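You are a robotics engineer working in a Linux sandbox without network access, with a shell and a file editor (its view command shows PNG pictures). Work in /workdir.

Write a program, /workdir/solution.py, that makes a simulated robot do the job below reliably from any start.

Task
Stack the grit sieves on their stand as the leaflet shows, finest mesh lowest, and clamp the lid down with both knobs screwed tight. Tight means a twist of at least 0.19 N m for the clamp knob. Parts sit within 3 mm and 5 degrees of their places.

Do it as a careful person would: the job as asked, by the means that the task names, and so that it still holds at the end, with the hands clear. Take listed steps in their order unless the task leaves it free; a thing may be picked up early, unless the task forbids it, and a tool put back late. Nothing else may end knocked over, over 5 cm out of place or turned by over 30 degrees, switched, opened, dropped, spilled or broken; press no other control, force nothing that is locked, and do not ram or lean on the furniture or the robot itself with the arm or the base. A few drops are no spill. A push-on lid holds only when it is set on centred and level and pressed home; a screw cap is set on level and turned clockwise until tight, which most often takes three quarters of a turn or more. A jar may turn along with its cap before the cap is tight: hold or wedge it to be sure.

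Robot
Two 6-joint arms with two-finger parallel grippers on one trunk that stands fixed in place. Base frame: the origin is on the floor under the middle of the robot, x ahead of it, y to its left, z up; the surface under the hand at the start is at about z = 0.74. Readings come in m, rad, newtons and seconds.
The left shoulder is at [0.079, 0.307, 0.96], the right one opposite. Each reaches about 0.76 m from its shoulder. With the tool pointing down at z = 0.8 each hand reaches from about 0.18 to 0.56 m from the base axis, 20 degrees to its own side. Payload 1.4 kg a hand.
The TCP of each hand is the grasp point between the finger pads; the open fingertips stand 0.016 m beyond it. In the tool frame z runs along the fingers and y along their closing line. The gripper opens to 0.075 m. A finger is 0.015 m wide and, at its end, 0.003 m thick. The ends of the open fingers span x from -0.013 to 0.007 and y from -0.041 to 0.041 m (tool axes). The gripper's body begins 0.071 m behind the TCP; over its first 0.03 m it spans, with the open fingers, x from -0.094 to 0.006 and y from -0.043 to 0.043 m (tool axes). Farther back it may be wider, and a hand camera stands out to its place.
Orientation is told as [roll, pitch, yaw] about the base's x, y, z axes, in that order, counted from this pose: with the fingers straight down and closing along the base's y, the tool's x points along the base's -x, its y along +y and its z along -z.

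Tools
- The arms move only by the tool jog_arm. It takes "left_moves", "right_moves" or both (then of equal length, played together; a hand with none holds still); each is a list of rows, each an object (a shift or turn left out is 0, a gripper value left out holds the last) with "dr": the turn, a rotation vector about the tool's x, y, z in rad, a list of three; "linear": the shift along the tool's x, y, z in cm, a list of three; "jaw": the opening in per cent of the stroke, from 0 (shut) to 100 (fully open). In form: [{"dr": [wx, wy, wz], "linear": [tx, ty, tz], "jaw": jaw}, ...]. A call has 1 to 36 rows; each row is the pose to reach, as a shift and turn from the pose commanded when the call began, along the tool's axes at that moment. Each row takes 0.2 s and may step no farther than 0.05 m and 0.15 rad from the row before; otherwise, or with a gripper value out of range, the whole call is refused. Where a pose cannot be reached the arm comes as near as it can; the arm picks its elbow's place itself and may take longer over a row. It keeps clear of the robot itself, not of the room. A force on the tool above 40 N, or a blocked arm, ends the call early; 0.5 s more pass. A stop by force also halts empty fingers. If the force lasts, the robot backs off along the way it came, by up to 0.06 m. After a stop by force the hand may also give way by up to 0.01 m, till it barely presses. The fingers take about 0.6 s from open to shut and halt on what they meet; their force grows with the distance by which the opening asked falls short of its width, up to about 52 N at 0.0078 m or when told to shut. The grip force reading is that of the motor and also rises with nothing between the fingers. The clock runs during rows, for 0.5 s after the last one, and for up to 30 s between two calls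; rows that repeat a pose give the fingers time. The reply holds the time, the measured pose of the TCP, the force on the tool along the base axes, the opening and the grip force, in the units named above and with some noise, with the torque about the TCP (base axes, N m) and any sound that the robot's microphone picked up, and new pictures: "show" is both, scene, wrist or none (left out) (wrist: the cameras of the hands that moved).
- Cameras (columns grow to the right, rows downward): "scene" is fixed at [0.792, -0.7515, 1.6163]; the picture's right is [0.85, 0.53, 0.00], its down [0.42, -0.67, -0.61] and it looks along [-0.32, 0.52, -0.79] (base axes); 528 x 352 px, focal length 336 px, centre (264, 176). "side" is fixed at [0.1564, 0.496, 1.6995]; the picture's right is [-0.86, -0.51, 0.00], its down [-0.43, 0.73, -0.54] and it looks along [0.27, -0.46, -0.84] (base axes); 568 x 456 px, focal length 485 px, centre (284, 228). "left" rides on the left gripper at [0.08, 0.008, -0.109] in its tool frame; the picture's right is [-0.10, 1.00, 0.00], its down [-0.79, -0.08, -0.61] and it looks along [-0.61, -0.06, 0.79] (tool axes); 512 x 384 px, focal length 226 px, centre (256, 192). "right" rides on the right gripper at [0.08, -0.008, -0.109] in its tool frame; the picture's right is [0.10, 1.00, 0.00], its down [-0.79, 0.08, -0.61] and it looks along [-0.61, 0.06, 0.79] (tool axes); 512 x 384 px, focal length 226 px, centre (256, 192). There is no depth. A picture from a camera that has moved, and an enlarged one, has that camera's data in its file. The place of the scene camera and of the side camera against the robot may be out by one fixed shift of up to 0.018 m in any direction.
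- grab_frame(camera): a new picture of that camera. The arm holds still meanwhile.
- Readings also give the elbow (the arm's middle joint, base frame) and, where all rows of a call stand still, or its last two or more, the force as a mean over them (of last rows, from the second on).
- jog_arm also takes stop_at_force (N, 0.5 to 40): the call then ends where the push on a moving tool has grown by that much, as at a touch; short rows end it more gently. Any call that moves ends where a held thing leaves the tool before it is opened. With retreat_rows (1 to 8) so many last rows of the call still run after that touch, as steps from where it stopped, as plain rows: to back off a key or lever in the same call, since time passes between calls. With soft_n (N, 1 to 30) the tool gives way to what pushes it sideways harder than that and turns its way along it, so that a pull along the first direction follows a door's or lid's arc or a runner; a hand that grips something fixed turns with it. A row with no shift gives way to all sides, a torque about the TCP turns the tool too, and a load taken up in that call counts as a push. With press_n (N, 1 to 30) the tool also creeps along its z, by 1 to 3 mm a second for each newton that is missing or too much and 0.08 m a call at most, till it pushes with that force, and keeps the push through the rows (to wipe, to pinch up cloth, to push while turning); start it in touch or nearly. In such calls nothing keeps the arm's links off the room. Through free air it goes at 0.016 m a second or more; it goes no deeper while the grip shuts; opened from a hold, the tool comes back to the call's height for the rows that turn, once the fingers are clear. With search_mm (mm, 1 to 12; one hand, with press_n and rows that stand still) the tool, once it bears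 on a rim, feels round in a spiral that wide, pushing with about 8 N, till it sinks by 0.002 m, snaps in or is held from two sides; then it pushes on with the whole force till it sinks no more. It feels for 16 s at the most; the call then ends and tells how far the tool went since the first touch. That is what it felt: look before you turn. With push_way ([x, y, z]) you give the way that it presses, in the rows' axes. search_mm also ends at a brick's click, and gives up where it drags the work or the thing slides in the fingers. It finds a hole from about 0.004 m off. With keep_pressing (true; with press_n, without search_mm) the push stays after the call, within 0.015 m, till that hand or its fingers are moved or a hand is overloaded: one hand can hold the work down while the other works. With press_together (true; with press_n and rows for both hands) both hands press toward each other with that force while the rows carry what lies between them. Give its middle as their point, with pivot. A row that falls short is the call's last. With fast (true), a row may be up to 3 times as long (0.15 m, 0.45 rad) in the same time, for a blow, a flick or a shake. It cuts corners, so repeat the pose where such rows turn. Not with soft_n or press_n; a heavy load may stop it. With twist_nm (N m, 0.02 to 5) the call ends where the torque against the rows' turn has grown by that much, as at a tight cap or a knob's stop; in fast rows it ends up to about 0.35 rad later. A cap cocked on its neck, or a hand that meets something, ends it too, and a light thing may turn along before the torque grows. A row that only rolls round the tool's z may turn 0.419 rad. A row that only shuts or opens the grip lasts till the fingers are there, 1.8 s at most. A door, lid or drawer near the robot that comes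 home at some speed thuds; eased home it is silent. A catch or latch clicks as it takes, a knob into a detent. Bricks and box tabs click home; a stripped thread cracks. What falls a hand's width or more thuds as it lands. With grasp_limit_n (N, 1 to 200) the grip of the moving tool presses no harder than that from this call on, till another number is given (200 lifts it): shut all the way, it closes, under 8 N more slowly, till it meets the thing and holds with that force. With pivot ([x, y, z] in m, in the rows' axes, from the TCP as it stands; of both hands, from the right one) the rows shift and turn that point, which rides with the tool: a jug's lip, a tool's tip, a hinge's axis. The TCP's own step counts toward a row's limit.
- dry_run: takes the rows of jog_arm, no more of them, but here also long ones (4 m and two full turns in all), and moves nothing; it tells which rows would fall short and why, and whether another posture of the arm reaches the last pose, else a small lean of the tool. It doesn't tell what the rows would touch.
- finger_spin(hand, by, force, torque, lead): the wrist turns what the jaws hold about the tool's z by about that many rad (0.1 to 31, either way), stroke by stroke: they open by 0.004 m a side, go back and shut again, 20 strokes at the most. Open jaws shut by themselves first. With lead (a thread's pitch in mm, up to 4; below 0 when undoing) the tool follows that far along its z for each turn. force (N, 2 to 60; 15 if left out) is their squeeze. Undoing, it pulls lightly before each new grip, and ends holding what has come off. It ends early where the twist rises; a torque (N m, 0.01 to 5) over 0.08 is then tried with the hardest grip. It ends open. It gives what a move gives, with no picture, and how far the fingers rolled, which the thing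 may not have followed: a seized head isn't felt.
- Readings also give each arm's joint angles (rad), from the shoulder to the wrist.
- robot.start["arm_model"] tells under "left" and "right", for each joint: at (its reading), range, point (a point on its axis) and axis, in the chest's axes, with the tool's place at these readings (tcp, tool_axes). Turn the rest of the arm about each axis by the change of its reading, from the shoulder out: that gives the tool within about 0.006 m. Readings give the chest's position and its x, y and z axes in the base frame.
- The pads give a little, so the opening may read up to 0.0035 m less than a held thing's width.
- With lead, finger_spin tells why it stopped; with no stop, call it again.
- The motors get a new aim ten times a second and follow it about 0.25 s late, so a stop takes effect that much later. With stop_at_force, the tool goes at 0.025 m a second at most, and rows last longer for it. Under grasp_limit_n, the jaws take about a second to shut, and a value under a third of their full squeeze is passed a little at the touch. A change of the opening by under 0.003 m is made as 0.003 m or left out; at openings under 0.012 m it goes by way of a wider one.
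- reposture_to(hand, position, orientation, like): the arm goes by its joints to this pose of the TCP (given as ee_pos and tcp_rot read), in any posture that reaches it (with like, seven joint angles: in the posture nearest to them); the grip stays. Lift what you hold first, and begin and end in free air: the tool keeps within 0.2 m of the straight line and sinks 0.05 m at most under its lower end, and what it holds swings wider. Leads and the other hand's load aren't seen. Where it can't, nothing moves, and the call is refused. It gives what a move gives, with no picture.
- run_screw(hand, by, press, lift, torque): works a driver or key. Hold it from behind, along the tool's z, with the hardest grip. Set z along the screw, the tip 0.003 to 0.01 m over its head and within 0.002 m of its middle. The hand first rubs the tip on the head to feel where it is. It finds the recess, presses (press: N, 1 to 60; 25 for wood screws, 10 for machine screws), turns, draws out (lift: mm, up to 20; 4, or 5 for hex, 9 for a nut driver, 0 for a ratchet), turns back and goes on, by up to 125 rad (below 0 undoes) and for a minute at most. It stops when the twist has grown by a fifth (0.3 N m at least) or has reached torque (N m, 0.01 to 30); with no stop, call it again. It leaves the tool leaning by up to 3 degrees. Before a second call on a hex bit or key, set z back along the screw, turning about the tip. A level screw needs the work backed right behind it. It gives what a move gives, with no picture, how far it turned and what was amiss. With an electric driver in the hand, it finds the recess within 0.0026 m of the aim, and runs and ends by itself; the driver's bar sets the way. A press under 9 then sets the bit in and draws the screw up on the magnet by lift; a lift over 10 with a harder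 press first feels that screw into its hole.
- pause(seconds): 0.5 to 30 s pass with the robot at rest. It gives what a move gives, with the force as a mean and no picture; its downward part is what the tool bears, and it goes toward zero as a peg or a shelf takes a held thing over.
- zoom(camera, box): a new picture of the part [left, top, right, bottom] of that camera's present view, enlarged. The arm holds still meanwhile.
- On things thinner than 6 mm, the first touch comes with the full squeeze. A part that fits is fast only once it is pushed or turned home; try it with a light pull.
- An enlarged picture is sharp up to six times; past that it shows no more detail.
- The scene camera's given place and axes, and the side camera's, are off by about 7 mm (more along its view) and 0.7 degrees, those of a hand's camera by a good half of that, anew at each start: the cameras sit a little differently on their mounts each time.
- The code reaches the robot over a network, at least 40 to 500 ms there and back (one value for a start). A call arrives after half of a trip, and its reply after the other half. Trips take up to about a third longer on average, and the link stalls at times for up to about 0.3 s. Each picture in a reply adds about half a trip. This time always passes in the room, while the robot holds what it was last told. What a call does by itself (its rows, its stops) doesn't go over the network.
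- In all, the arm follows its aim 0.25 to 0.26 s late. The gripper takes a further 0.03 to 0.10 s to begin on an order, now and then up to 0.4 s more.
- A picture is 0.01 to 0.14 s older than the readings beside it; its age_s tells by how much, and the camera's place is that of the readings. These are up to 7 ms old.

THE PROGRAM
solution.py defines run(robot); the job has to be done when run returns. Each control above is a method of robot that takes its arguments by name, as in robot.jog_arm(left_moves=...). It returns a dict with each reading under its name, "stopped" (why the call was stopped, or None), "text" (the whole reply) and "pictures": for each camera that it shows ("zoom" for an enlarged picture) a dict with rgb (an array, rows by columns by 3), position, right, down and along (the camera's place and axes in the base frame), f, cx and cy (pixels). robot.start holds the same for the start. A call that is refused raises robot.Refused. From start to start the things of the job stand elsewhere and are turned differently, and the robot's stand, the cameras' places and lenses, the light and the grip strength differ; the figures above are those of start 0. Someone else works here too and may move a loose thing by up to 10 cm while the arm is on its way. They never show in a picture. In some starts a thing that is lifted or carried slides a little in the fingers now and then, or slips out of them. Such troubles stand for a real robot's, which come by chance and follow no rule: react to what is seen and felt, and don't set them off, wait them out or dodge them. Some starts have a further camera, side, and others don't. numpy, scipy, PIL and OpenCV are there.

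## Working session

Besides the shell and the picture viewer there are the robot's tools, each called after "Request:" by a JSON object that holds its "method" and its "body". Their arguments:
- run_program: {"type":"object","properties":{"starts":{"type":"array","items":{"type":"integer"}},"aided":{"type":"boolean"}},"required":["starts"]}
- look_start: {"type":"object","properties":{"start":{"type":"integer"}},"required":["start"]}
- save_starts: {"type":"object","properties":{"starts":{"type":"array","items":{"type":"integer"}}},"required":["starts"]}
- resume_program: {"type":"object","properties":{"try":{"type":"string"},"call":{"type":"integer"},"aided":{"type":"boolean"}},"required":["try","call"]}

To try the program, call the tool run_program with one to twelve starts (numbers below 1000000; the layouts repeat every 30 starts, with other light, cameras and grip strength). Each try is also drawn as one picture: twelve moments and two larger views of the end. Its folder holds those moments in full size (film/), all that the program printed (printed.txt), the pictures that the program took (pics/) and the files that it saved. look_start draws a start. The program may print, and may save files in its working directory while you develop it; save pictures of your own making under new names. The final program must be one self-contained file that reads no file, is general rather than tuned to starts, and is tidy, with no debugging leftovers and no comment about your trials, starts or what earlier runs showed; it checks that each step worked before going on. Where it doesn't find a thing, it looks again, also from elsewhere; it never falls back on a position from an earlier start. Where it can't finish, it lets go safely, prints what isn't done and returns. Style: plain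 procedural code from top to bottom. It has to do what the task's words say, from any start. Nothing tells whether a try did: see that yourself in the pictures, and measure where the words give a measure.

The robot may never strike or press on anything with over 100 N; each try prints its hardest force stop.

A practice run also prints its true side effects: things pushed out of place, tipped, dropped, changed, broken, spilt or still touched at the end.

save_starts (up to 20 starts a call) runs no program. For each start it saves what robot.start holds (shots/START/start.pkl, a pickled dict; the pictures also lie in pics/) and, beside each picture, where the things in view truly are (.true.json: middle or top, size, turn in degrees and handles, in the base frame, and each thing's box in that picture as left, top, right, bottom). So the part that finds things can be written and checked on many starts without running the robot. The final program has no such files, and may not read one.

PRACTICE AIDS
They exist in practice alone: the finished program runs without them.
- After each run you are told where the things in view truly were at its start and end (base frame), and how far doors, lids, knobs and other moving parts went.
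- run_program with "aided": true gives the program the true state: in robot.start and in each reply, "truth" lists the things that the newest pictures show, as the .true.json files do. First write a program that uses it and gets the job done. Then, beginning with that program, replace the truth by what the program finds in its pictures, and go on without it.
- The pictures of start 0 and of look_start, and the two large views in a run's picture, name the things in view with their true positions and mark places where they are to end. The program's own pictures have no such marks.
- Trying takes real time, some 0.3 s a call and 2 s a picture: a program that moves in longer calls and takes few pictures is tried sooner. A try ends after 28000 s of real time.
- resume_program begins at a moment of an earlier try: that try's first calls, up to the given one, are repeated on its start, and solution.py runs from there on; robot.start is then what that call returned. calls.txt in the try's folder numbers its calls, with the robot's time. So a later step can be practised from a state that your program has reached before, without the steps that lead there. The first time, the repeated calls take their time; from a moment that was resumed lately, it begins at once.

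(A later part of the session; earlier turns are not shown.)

View /workdir/runs/040_start311/film.png

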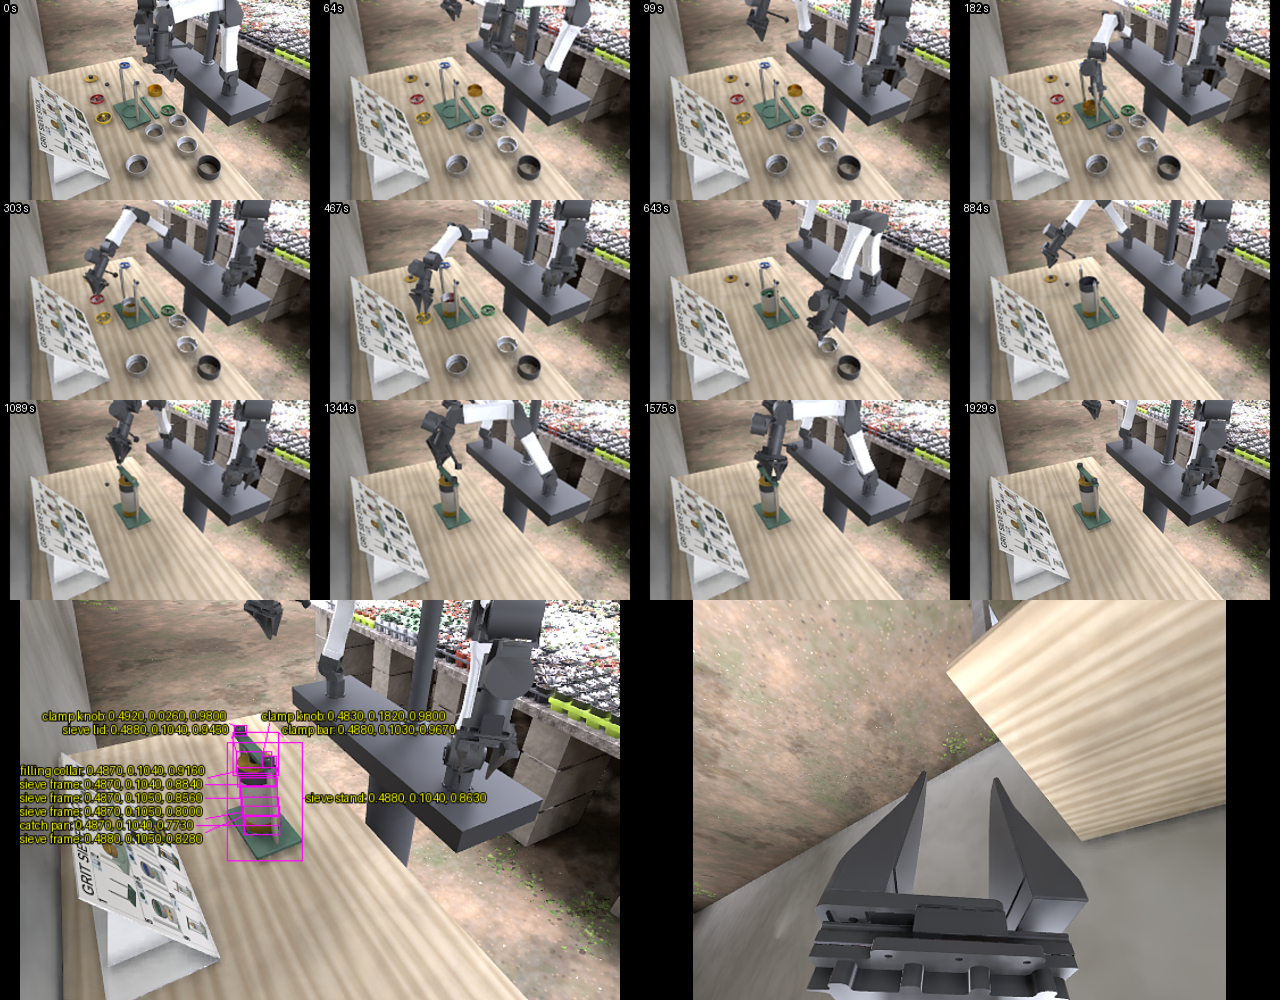

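```bash
cd /workdir; cmp solution.py dev/final_v4.py && sed -n 330,760p solution.py
```

```text
    crest = (size >= sample(size, grid + step)) & (size >= sample(size, grid - step))
    return (np.dstack([xx - yy, 2 * xy]) * (crest / (size + (5 * grain) ** 2))[..., None]).astype(np.float32)


def grain_of(gx, gy):
    return float(np.clip(np.sqrt(np.percentile((gx * gx + gy * gy).sum(2), 35)), 0.003, 0.02))


def make_view(picture, eye):
    """A picture made ready for fitting; `eye` is the camera's pose on the tool."""
    rgb = np.asarray(picture['rgb'], np.float32)
    gx, gy = gradients(rgb)
    grain = grain_of(gx, gy)
    return Record(rgb=rgb, f=picture['f'], centre=np.array([picture['cx'], picture['cy']]) - 0.5, gx=gx, gy=gy, grain=grain,
                  eye=eye, field=edge_field(gx, gy, grain), free=np.pad(np.ones(np.array(rgb.shape[:2]) - 4, np.float32), 2))


def hide_gripper(view, opening):
    """Mark the gripper's own pixels as not free."""
    tip = [(x, y, 16) for x in (-8, 5) for y in (0, 2.6)]
    waist = [(x, y, -12) for x in (-30, 5.2) for y in (0, 7.2)]
    root = [(x, y, -58) for x in (-70, 5.2) for y in (0, 27)]
    rail = [(x, y, z) for x in (-94, 8) for y in (-46, 46) for z in (-55, -100)]
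    pieces = [(np.array(piece) / 1000 + [0, opening / 2, 0]) * [1, s, 1] for piece in (tip + waist, waist + root) for s in (-1, 1)]
    pad = 0.0015 * np.vstack([np.eye(3), -np.eye(3)])
    for piece in pieces + [np.array(rail) / 1000]:
        uv = pixels(view, carry(inv(view.eye), (piece[:, None] + pad).reshape(-1, 3)))
        cv2.fillConvexPoly(view.free, cv2.convexHull(np.round(uv).astype(np.int32)), 0)


def in_sight(view, points, covers):
    """Which points of the camera's frame are in the picture and not behind the gripper or a (shape, pose) of `covers`."""
    uv = pixels(view, points)
    before_gripper = (carry(view.eye, points)[:, 0] > 0.008) & (uv > 2).all(1) & (uv + 3 < view.free.shape[::-1]).all(1)
    keep = (points[:, 2] > 0.03) & (before_gripper | (sample(view.free, uv[None])[0] > 0.99))
    for shape, T in covers:
        keep &= ~blocked(shape, carry(inv(T), points), inv(T)[:3, 3])
    return keep


def seen_edges(view, shape, T, covers):
    """Visible edge points of a shape at T in the camera's frame, their picture normals, and their share of all."""
    eye = inv(T)[:3, 3]
    points, ways = outline(shape, eye, 4 * np.linalg.norm(eye - shape.middle) / view.f)
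    points, ways = carry(T, points), ways @ T[:3, :3].T
    if shape is SHAPES['bar']:
        # Seen along its length, many of its points fall on the same few pixels; they count once.
        first = np.sort(np.unique(pixels(view, points) // 4, axis=0, return_index=True)[1])
        points, ways = points[first], ways[first]
    keep = in_sight(view, points, covers)
    along = pixels(view, points + 1e-4 * ways) - pixels(view, points)
    normals = along[:, ::-1] * [1, -1] / np.maximum(np.linalg.norm(along, axis=1), 1e-9)[:, None]
    return points[keep], normals[keep], keep.mean()


def slopes(view, points, normals, pivot):
    """How many pixels each edge moves across itself for a shift and for a turn about the pivot."""
    slope = np.c_[normals, -(normals * points[:, :2]).sum(1) / points[:, 2]] * view.f / points[:, 2:]
    return np.c_[slope, np.cross(points - pivot, slope)]


def sweep(view, points, normals, steps, pivot, blur):
    """How well the edge points match the picture after each step of shift and turn."""
    pick = np.linspace(0, len(points) - 1, min(len(points), 200)).astype(int)
    nx, ny = normals[pick].T
    points = (points[pick] - pivot) @ expm(-steps[:, 3:]) + (pivot + steps[:, None, :3])
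    found = sample(cv2.GaussianBlur(view.field * view.free[..., None], (0, 0), blur) * (2.5 * blur), pixels(view, points))
    return np.clip(found[..., 0] * (nx * nx - ny * ny) + found[..., 1] * 2 * nx * ny, -0.3, 0.9).mean(1)


def crests(view, uv, normals, reach):
    """Offsets and strengths of the picture's edges across each model edge."""
    steps = np.arange(-reach, reach + 0.1, 0.5)
    line = uv[:, None] + normals[:, None] * steps[None, :, None]
    along = normals[:, None, ::-1] * [1, -1]
    gx, gy = (sum(sample(g, line + k * along) for k in (-1.5, 0, 1.5)) / 3 for g in (view.gx, view.gy))
    nx, ny = normals[:, 0, None, None], normals[:, 1, None, None]
    across, aslant = np.linalg.norm(gx * nx + gy * ny, axis=2), np.linalg.norm(gx * ny - gy * nx, axis=2)
    a, b, c = across[:, :-2], across[:, 1:-1], across[:, 2:]
    around = (np.roll(across, 5, 1) + np.roll(across, -5, 1))[:, 1:-1] / 2
    power = np.maximum(b - 1.5 * aslant[:, 1:-1] - 0.4 * np.minimum(around, b), 0)
    strength = ((b > a) & (b >= c)) * power ** 2 / (power ** 2 + (2.5 * view.grain) ** 2)
    offset = steps[1:-1] + 0.25 * np.clip((a - c) / np.minimum(a - 2 * b + c, -1e-9), -2, 2)
    best = np.argsort(-strength, axis=1)[:, :6]
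    return np.take_along_axis(offset, best, 1), np.take_along_axis(strength, best, 1)


def refine(view, shape, T, guess, prior, covers, enough):
    """Pull the shape's edges onto the picture's, from T; `prior` weighs the distance from `guess`.

    A pose that shows fewer than `enough` edge points scores less, or it would gain by hiding those that don't match.
    """
    for reach, widths, tries in [(9, (1.2, 0.9, 0.7), 60)] + 3 * [(4, (0.8, 0.6, 0.5, 0.5), 1)]:
        points, normals, share = seen_edges(view, shape, T, covers)
        if len(points) < 15:
            return None
        offset, strength = crests(view, pixels(view, points), normals, reach)
        pivot = carry(T, shape.middle)
        J = slopes(view, points, normals, pivot)
        bias = np.r_[pivot - carry(guess, shape.middle), logm(T[:3, :3] @ guess[:3, :3].T)]
        spread = np.linalg.cholesky(inv(J.T @ J / len(J) / 1.3 ** 2 + prior))
        steps = np.random.default_rng(1).normal(size=(tries, 6)) @ spread.T
        steps[0] = 0
        for i, width in enumerate(np.repeat(widths, 3)):
            miss = offset[None] - (steps @ J.T)[..., None]
            vote = strength * np.exp(-0.5 * (miss / width) ** 2)
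            score = vote.max(2).sum(1) / max(len(points), enough)
            merit = score - 0.004 * (((bias + steps) @ prior) * (bias + steps)).sum(1)
            if i in (3, 6):
                keep = np.argsort(-merit)[:8]
                steps, miss, vote = steps[keep], miss[keep], vote[keep]
            vote *= min(1.0, 60 / len(J)) / width ** 2 / (vote.sum(2, keepdims=True) + 0.15)
            info = (J.T[None] * vote.sum(2)[:, None]) @ J
            pull = (vote * miss).sum(2) @ J - (bias + steps) @ prior
            steps = steps + np.linalg.solve(info + prior, pull[..., None])[..., 0]
        best = np.argmax(merit)
        T = nudged(T, steps[best], pivot)
        if tries == 1 and np.linalg.norm(steps[best, 3:]) < 0.03:
            break
    return Record(T=T, score=score[best], merit=merit[best], info=info[best], share=share, f=view.f)


def locate(view, shape, guess, across, along, turn, covers=(), slides=np.zeros((0, 6))):
    """The best fit of a shape near its guessed pose in the camera's frame, or None.

    The guess is good to `across` and `along` the line of sight and to the angle `turn`. Three `slides`, each a shift
    and a turn about the shape's middle, tell in what further ways it may be off.
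    """
    points, normals, _ = seen_edges(view, shape, guess, covers)
    if len(points) < 15:
        return None
    middle = carry(guess, shape.middle)
    ray = middle / np.linalg.norm(middle)
    right = np.cross([0, 1, 0], ray) / np.hypot(ray[0], ray[2])
    ways = np.vstack([slides, block_diag([across * right, across * np.cross(ray, right), along * ray], turn * np.eye(3))])
    reach = np.percentile(abs(slopes(view, points, normals, middle) @ ways[:3].T), 90, axis=0) + 0.1
    spacing = max(2, np.cbrt(np.prod(5 * reach + 2) / 12000))
    grid = np.stack(np.meshgrid(*[np.arange(-int(2.5 / s), int(2.5 / s) + 1) * s for s in np.maximum(spacing / reach, 0.1)],
                                indexing='ij'), -1)
    steps = grid.reshape(-1, 3) @ ways[:3]
    match = sweep(view, points, normals, steps, middle, 0.7 * spacing).reshape(grid.shape[:3])
    tops = np.flatnonzero((match == ndimage.maximum_filter(match, 3)) & (match >= 0.6 * match.max()))
    fits = [refine(view, shape, nudged(guess, steps[i], middle), guess, inv(ways.T @ ways), covers, 0.85 * len(points))
            for i in tops[np.argsort(-match.ravel()[tops])[:3]]]
    return max(filter(None, fits), key=lambda fit: fit.merit, default=None)


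# ---------------------------------------------------------------- finding things on the table

# Colour against the table's: log of red over green, of blue over green, and of the brightness.
COLOURS = {'pan': (0.35, -1.7, -0.95), 'frame': (-0.08, 0.16, -0.12), 'collar': (-0.08, 0.15, -1.25), 'lid': (-0.1, 0.18, -0.6),
           'red insert': (0.87, 0.07, -0.8), 'yellow insert': (0.1, -1.0, -0.53), 'green insert': (-0.67, -0.38, -0.8),
           'blue insert': (-0.5, 0.68, -0.66), 'knob': (-0.1, 0.18, -0.7), 'bar': (-0.35, 0.02, -0.33), 'stand': (-0.35, 0.03, -0.48)}
# The heights at which the boldest circle of a round part may lie.
RIMS = {'pan': (0.034, 0.02), 'frame': (0.036, 0.02), 'collar': (0.044, 0.02), 'insert': (0.012,), 'lid': (0.012,), 'knob': (0.015,)}
CELL = 0.002
FLOOR_PLAN = np.dstack(np.meshgrid(np.arange(0.12, 0.9, CELL), np.arange(-0.98, 0.76, CELL), indexing='ij'))


def shape_of(name):
    return SHAPES[name.split()[-1]]


def tint(rgb):
    level = np.log(np.asarray(rgb) + 8)
    return np.stack([level[..., 0] - level[..., 1], level[..., 2] - level[..., 1], level.mean(-1)], -1)


def colour_gap(colour, name):
    """Distance from the named thing's colour; up to about 1 is a match."""
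    usual = np.array(COLOURS[name])
    return np.linalg.norm((colour - usual) / ([0.09, 0.09, 0.45] + [0.45, 0.45, 0.15] * abs(usual)), axis=-1)


def is_wood(colour):
    return (abs(colour[..., 0] - 0.15) < 0.12) & (abs(colour[..., 1] + 0.22) < 0.13)


def colour_miss(view, name, T):
    """The colour gap of a thing at T in the camera's frame, judged against the table around it."""
    shape = shape_of(name)
    skin, around = (tint(sample(view.rgb, pixels(view, carry(T, points))[None])[0])[in_sight(view, carry(T, points), [(shape, T)])]
                    for points in (shape.skin, np.vstack([circle(shape.radius + out, 0) for out in (0.025, 0.06)])))
    around = around[is_wood(around)]
    return colour_gap(np.median(skin, 0) - np.median(around, 0), name) if min(len(skin), len(around)) >= 5 else np.inf


def looks_like(view, name, fit):
    """Whether a fit is the named thing; gloss changes colours, so a close fit makes up for some colour."""
    return fit.score > (0.5 if name == 'knob' else 0.3) and colour_miss(view, name, fit.T) < 1 + 3 * max(fit.score - 0.4, 0)


def from_above(view, camera, height):
    """The picture laid on a level plane over the table, and where it has data."""
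    points = carry(inv(camera), np.dstack([FLOOR_PLAN, np.full(FLOOR_PLAN.shape[:2], TABLE + height)]))
    uv = pixels(view, points)
    return sample(view.rgb, uv), (sample(view.free, uv) > 0.99) & (points[..., 2] > 0.03) & (points[..., 2] < view.f / 450)


def circle_spots(view, camera, height, radius, band):
    """Places where the picture has a level circle of about this radius."""
    rgb, valid = from_above(view, camera, height)
    field = edge_field(*gradients(rgb), view.grain) * ndimage.binary_erosion(valid, iterations=3)[..., None]
    reach = int((radius + 2 * band) / CELL)
    v, u = np.mgrid[-reach:reach + 1, -reach:reach + 1]
    ring = np.exp(-((np.hypot(u, v) * CELL - radius) / band) ** 4) * CELL / (2 * np.pi * radius)
    match = sum(cv2.filter2D(field[..., i], -1, ring * wave(2 * np.arctan2(v, u))) for i, wave in enumerate((np.cos, np.sin)))
    match = cv2.GaussianBlur(match, (0, 0), 1)
    tops = np.argwhere((match == ndimage.maximum_filter(match, reach)) & (match > 0.3))
    return [FLOOR_PLAN[i, j] for i, j in sorted(tops, key=lambda top: -match[tuple(top)])[:12]]


def find_round(view, wanted):
    """The names and fits of the wanted round things that the picture shows on the table."""
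    camera, found = camera_of(view), []
    for names, height, radius, band in (([name for name in wanted if name != 'knob'], 0.024, 0.039, 0.006),
                                        ([name for name in wanted if name == 'knob'], 0.015, 0.0128, 0.003)):
        for x, y in circle_spots(view, camera, height, radius, band) if names else ():
            ray = np.array([x, y, TABLE + height]) - camera[:3, 3]
            guesses = []
            for name in names:
                for rim in RIMS[name.split()[-1]]:
                    at = camera[:3, 3] + ray * (TABLE + rim - camera[2, 3]) / ray[2]
                    guess = inv(camera) @ upright(*at[:2])
                    guesses.append((colour_miss(view, name, guess), name, guess))
            matches = []
            for miss, name, guess in sorted(guesses, key=lambda entry: entry[0])[:4]:
                fit = miss < (1.5 if matches else 3) and locate(view, shape_of(name), guess, 0.004, 0.02, 0.05)
                if fit and fit.share > 0.55 and looks_like(view, name, fit):
                    matches.append((name, fit))
            found += sorted(matches, key=lambda match: 0.15 * colour_miss(view, match[0], match[1].T) - match[1].score)[:1]
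    return found


def find_flat(views, name):
    """The likeliest pose of the bar, the stand or the leaflet, from the colours of the table in all the pictures."""
    votes = seen = np.zeros(FLOOR_PLAN.shape[:2])
    for view in views:
        rgb, valid = from_above(view, camera_of(view), 0.0 if name == 'leaflet' else 0.013)
        colour = tint(rgb)
        wood = valid & is_wood(colour)
        if wood.sum() > 500:
            colour -= np.median(colour[wood], 0)
            like = colour[..., 1] - colour[..., 0] > 0.13 if name == 'leaflet' else colour_gap(colour, name) < 1
            votes, seen = votes + (like & valid), seen + valid
    share, rest = (cv2.resize(np.float32(count / (seen + 0.3)), None, fx=0.5, fy=0.5, interpolation=cv2.INTER_AREA)
                   for count in (votes, seen - votes))
    half, yaws = {'bar': ((0.012, 0.095), range(0, 180, 3)), 'stand': ((0.06, 0.1), range(0, 180, 3)),
                  'leaflet': ((0.05, 0.21), range(-30, 31, 2))}[name]
    reach = int((half[1] + 0.04) / (2 * CELL))
    x, y = np.mgrid[-reach:reach + 1, -reach:reach + 1] * 2 * CELL
    best = []
    for yaw in np.radians(yaws):
        out = np.maximum(abs(x * np.cos(yaw) + y * np.sin(yaw)) - half[0], abs(y * np.cos(yaw) - x * np.sin(yaw)) - half[1])
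        inside, border = out < 0, (out >= 0) & (out < 0.016) & ((x * np.cos(yaw) + y * np.sin(yaw) < 0) | (name != 'leaflet'))
        match = np.prod([cv2.filter2D(image, -1, mask / mask.sum(), borderType=cv2.BORDER_CONSTANT)
                         for image, mask in ((share, inside), (rest, border))], 0)
        i, j = np.unravel_index(match.argmax(), match.shape)
        best.append((match[i, j], *(FLOOR_PLAN[2 * i, 2 * j] + CELL / 2), yaw))
    match, x, y, yaw = max(best)
    if match < 0.15:
        return None
    return upright(x, y, TABLE, yaw) @ (upright(0.052, 0, 0) if name == 'leaflet' else upright(0, 0, 0, np.pi / 2))


# ---------------------------------------------------------------- the map, and the arms' errors

def new_spot(name, T):
    return Record(name=name, T=T, z=T[2, 3], lost=False, seated=name in ('stand', 'leaflet'))


def on_table(T):
    return T[2, 3] < TABLE + 0.008 and tilt_of(T) < 0.07


def facing(thing, T, heading):
    """The pose T with its x axis toward the heading: a round thing may be turned freely, the bar end for end."""
    if shape_of(thing.name).round:
        y = np.cross(T[:3, 2], heading)
        y /= np.linalg.norm(y)
        return pose(np.array([np.cross(y, T[:3, 2]), y, T[:3, 2]]).T, T[:3, 3])
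    return T if T[:3, 0] @ heading > 0 else T @ upright(0, 0, 0, np.pi)


def move_spot(job, thing, T):
    """Note that a thing now stands at T; its earlier sightings still serve the calibration."""
    former = Record(**vars(thing))
    for sighting in job.sightings:
        if sighting.spot is thing:
            sighting.spot = former
    T = upright(*T[:2, 3], TABLE, yaw_of(T)) if on_table(T) else T
    thing.T, thing.z, thing.lost = T, T[2, 3], False


def add_sighting(job, shot, name, fit, spot=None):
    shape = shape_of(name)
    ray = carry(fit.T, shape.middle)
    doubt = inv(fit.info / 1.5 ** 2 + np.diag([0.02 ** -2] * 3 + [0.3 ** -2] * 3)) + np.diag([0.0005 ** 2] * 3 + [0.012 ** 2] * 3)
    doubt[:3, :3] += np.outer(ray, ray) * (0.5 * np.linalg.norm(ray) / fit.f / shape.radius) ** 2
    doubt *= 100 if name == 'leaflet' else 1
    job.sightings.append(Record(arm=shot.arm, q=shot.q, play=shot.play, name=name, T=fit.T, score=fit.score * fit.share,
                                spot=spot, weight=np.linalg.cholesky(inv(doubt)).T))


def camera_of(shot):
    return camera_poses(shot.arm, shot.q, shot.play, shot.arm.error)


def calibrate(job, scales=(4, 3)):
    """Fit the arms' errors and the spots of the things to all sightings; `scales` tell what counts as an outlier."""
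    used = [s for s in job.sightings if s.spot]
    if not used:
        return
    spots = list({id(s.spot): s.spot for s in used}.values())
    owner = np.array([[spot is s.spot for spot in spots].index(True) for s in used])
    hand = np.array([s.arm is job.arms[1] for s in used], int)
    q, play, seen, weight = (np.array([getattr(s, key) for s in used]) for key in ('q', 'play', 'T', 'weight'))
    middle = np.array([np.r_[shape_of(s.name).middle, 1] for s in used])[..., None]
    axes = np.array([UP if shape_of(s.name).round else (0.5, 0.5, 0.5) for s in used])

    def misses(errors, places):
        cameras = np.empty_like(seen)
        for i, arm in enumerate(job.arms):
            cameras[hand == i] = camera_poses(arm, q[hand == i], play[hand == i], errors[i])
        T = inv(cameras) @ pose(rot(2, places[owner, 3]), places[owner, :3])
        turn = np.cross(seen[:, :3, :3], T[:, :3, :3], axis=1) @ axes[..., None]
        return (weight @ np.concatenate([((T - seen) @ middle)[:, :3], turn], 1))[..., 0]

    errors = np.array([arm.error for arm in job.arms])
    places = np.array([(*spot.T[:3, 3], yaw_of(spot.T)) for spot in spots])
    expected = np.r_[USUAL_ERROR, USUAL_ERROR, np.ravel([(*place[:2], spot.z, place[3]) for spot, place in zip(spots, places)])]
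    prior = np.r_[ERROR_SD, ERROR_SD, np.ravel([(1, 1, 0.0002 if spot.z == TABLE else 0.001, 1) for spot in spots])] ** -2.0
    rows = np.arange(len(used))
    for scale in scales:
        miss = misses(errors, places)
        J = np.zeros((len(used), 6, len(prior)))
        for k in range(18):
            J[rows, :, 18 * hand + k] = (misses(errors + 1e-6 * np.eye(18)[k], places) - miss) / 1e-6
        for k in range(4):
            J[rows, :, 36 + 4 * owner + k] = (misses(errors, places + 1e-6 * np.eye(4)[k]) - miss) / 1e-6
        trust = 1 / np.sqrt(1 + (miss ** 2).sum(1) / scale ** 2)
        J, miss = (J * trust[:, None, None]).reshape(-1, len(prior)), (miss * trust[:, None]).ravel()
        state = np.r_[errors.ravel(), places.ravel()]
        state -= np.linalg.solve(J.T @ J + np.diag(prior), J.T @ miss + prior * (state - expected))
        errors, places = state[:36].reshape(2, 18), state[36:].reshape(-1, 4)
    for arm, error in zip(job.arms, errors):
        arm.error = error
    for spot, place in zip(spots, places):
        spot.T = upright(*place)


def gather(job, names, radius):
    """Group the sightings of round things into spots, as many of a name as `names` holds, the best seen first."""
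    spots = []
    for name in sorted(set(names)):
        left = [s for s in job.sightings if s.name == name]
        places = np.reshape([(camera_of(s) @ s.T)[:2, 3] for s in left], (-1, 2))
        support = np.array([s.score for s in left])
        close = np.linalg.norm(places[:, None] - places, axis=2) < radius
        for s in left:
            s.spot = None
        for _ in range(names.count(name)):
            if support.any():
                best = np.argmax(close @ support * (support > 0))
                members = np.flatnonzero(close[best] & (support > 0))
                spots.append(new_spot(name, upright(*np.median(places[members], 0))))
                for i in members:
                    left[i].spot = spots[-1]
                support[np.linalg.norm(places - places[best], axis=1) < max(radius, 1.8 * shape_of(name).radius)] = 0
    return spots


# ---------------------------------------------------------------- keeping clear of things

FINGER_BALLS = np.array([(x, 0.8 * r, z, r) for z, r, xs in (
    (0.012, 0.004, (-0.007, 0.001)), (0.002, 0.005, (-0.014, -0.007, 0.0)), (-0.011, 0.006, (-0.023, -0.012, -0.001)),
    (-0.027, 0.009, (-0.034, -0.019, -0.004)), (-0.046, 0.013, (-0.048, -0.028, -0.008))) for x in xs])
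HAND_BALLS = np.array([(x, y, -0.07, 0.018) for x in (-0.08, -0.056, -0.032, -0.008) for y in (-0.03, 0, 0.03)]
                      + [(-0.044, 0, z, 0.034) for z in (-0.1, -0.125, -0.15, -0.172)] + [(-0.078, 0, -0.095, 0.022)]
                      + [(x, 0, -0.113, 0.011) for x in (0, 0.02, 0.04, 0.06)] + [(0.082, 0, -0.111, 0.022)])
LINK_BALLS = (np.array([(0, 0, z, 0.05) for z in (0.18, 0.26)]),
              np.array([(-0.06, 0, z, 0.042) for z in (0.03, 0.08, 0.125, 0.165, 0.205, 0.245)]),
              np.array([(-0.06, 0, 0.074, 0.038), (-0.05, 0, 0.035, 0.038)]))
POLAR_SCALE = np.array([0.4, 1, 1, 0.15, 0.15, 0.15])


def block(x, y, top, radius, half=(0, 0), yaw=0.0, bottom=0.0):
    """An upright obstacle with a rounded-rectangle footprint."""
    return x, y, yaw, half[0], half[1], radius, (top + bottom) / 2, (top - bottom) / 2


def blocks_of(name, T):
    (x, y, z), yaw, shape = T[:3, 3], yaw_of(T), shape_of(name)
    if name == 'stand':
        return [block(x, y, z + BASE, 0, (0.1, 0.06), yaw), block(x, y, z + 0.023, 0.048)] + [
            block(*carry(T, np.array([s, 0, top])), radius) for s in (-POST, POST)
            for top, radius in ((SHOULDER, 0.0075), (STUD_TOP, 0.004))]
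    if name == 'leaflet':
        return [block(x, y, z + shape.height * k / 6, 0.008, (0.016 * (7 - k), 0.21), yaw) for k in range(1, 7)]
    if name == 'bar':
        return [block(x, y, z + shape.height, 0, (0.095, 0.012), yaw, z)]
    return [block(x, y, z + shape.height, shape.radius, bottom=z)]


def blocks_around(job, thing):
    return [b for other in job.things if other is not thing and not other.lost for b in blocks_of(other.name, other.T)]


def is_under(b, T):
    """Whether the block is what a part at T stands on or in."""
    return b[6] - b[7] < T[2, 3] - 0.001 and gap(np.array([[*T[:2, 3], b[6]]]), 0, [b]) == 0


def fixed_blocks(job, arm):
    """The robot's plate, the arm's own foot, the other arm where it rests, and what lies beside the work area."""
    return [block(0.03, 0, 0.9, 0.008, (0.12, 0.44), bottom=0.83), block(0.06, -0.3 * arm.side, 0.99, 0.05),
            block(0.11, 0.35 * arm.side, 1.3, 0.08, (0.07, 0), arm.side * np.pi / 4, 0.9)] + job.sides


def hull_points(name):
    shape = shape_of(name)
    if name == 'bar':
        return np.array([(x, y, z) for x in np.linspace(-0.095, 0.095, 11) for y in (-0.012, 0.012) for z in (0, 0.012)])
    return np.vstack([circle(shape.radius, 0, 16), circle(shape.radius / 2, 0, 6), circle(shape.radius, shape.height, 16)])


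def body(arm, q, opening, load=np.zeros((0, 3))):
    """Centres and radii of balls that cover the fingers, the load, the hand and the arm, in that order."""
    finger = FINGER_BALLS + [0, opening / 2, 0, 0]
    tool = np.vstack([finger, finger * [1, -1, 1, 1], np.c_[load, np.full(len(load), 0.001)], HAND_BALLS])
    frames = true_links(arm, q)
```

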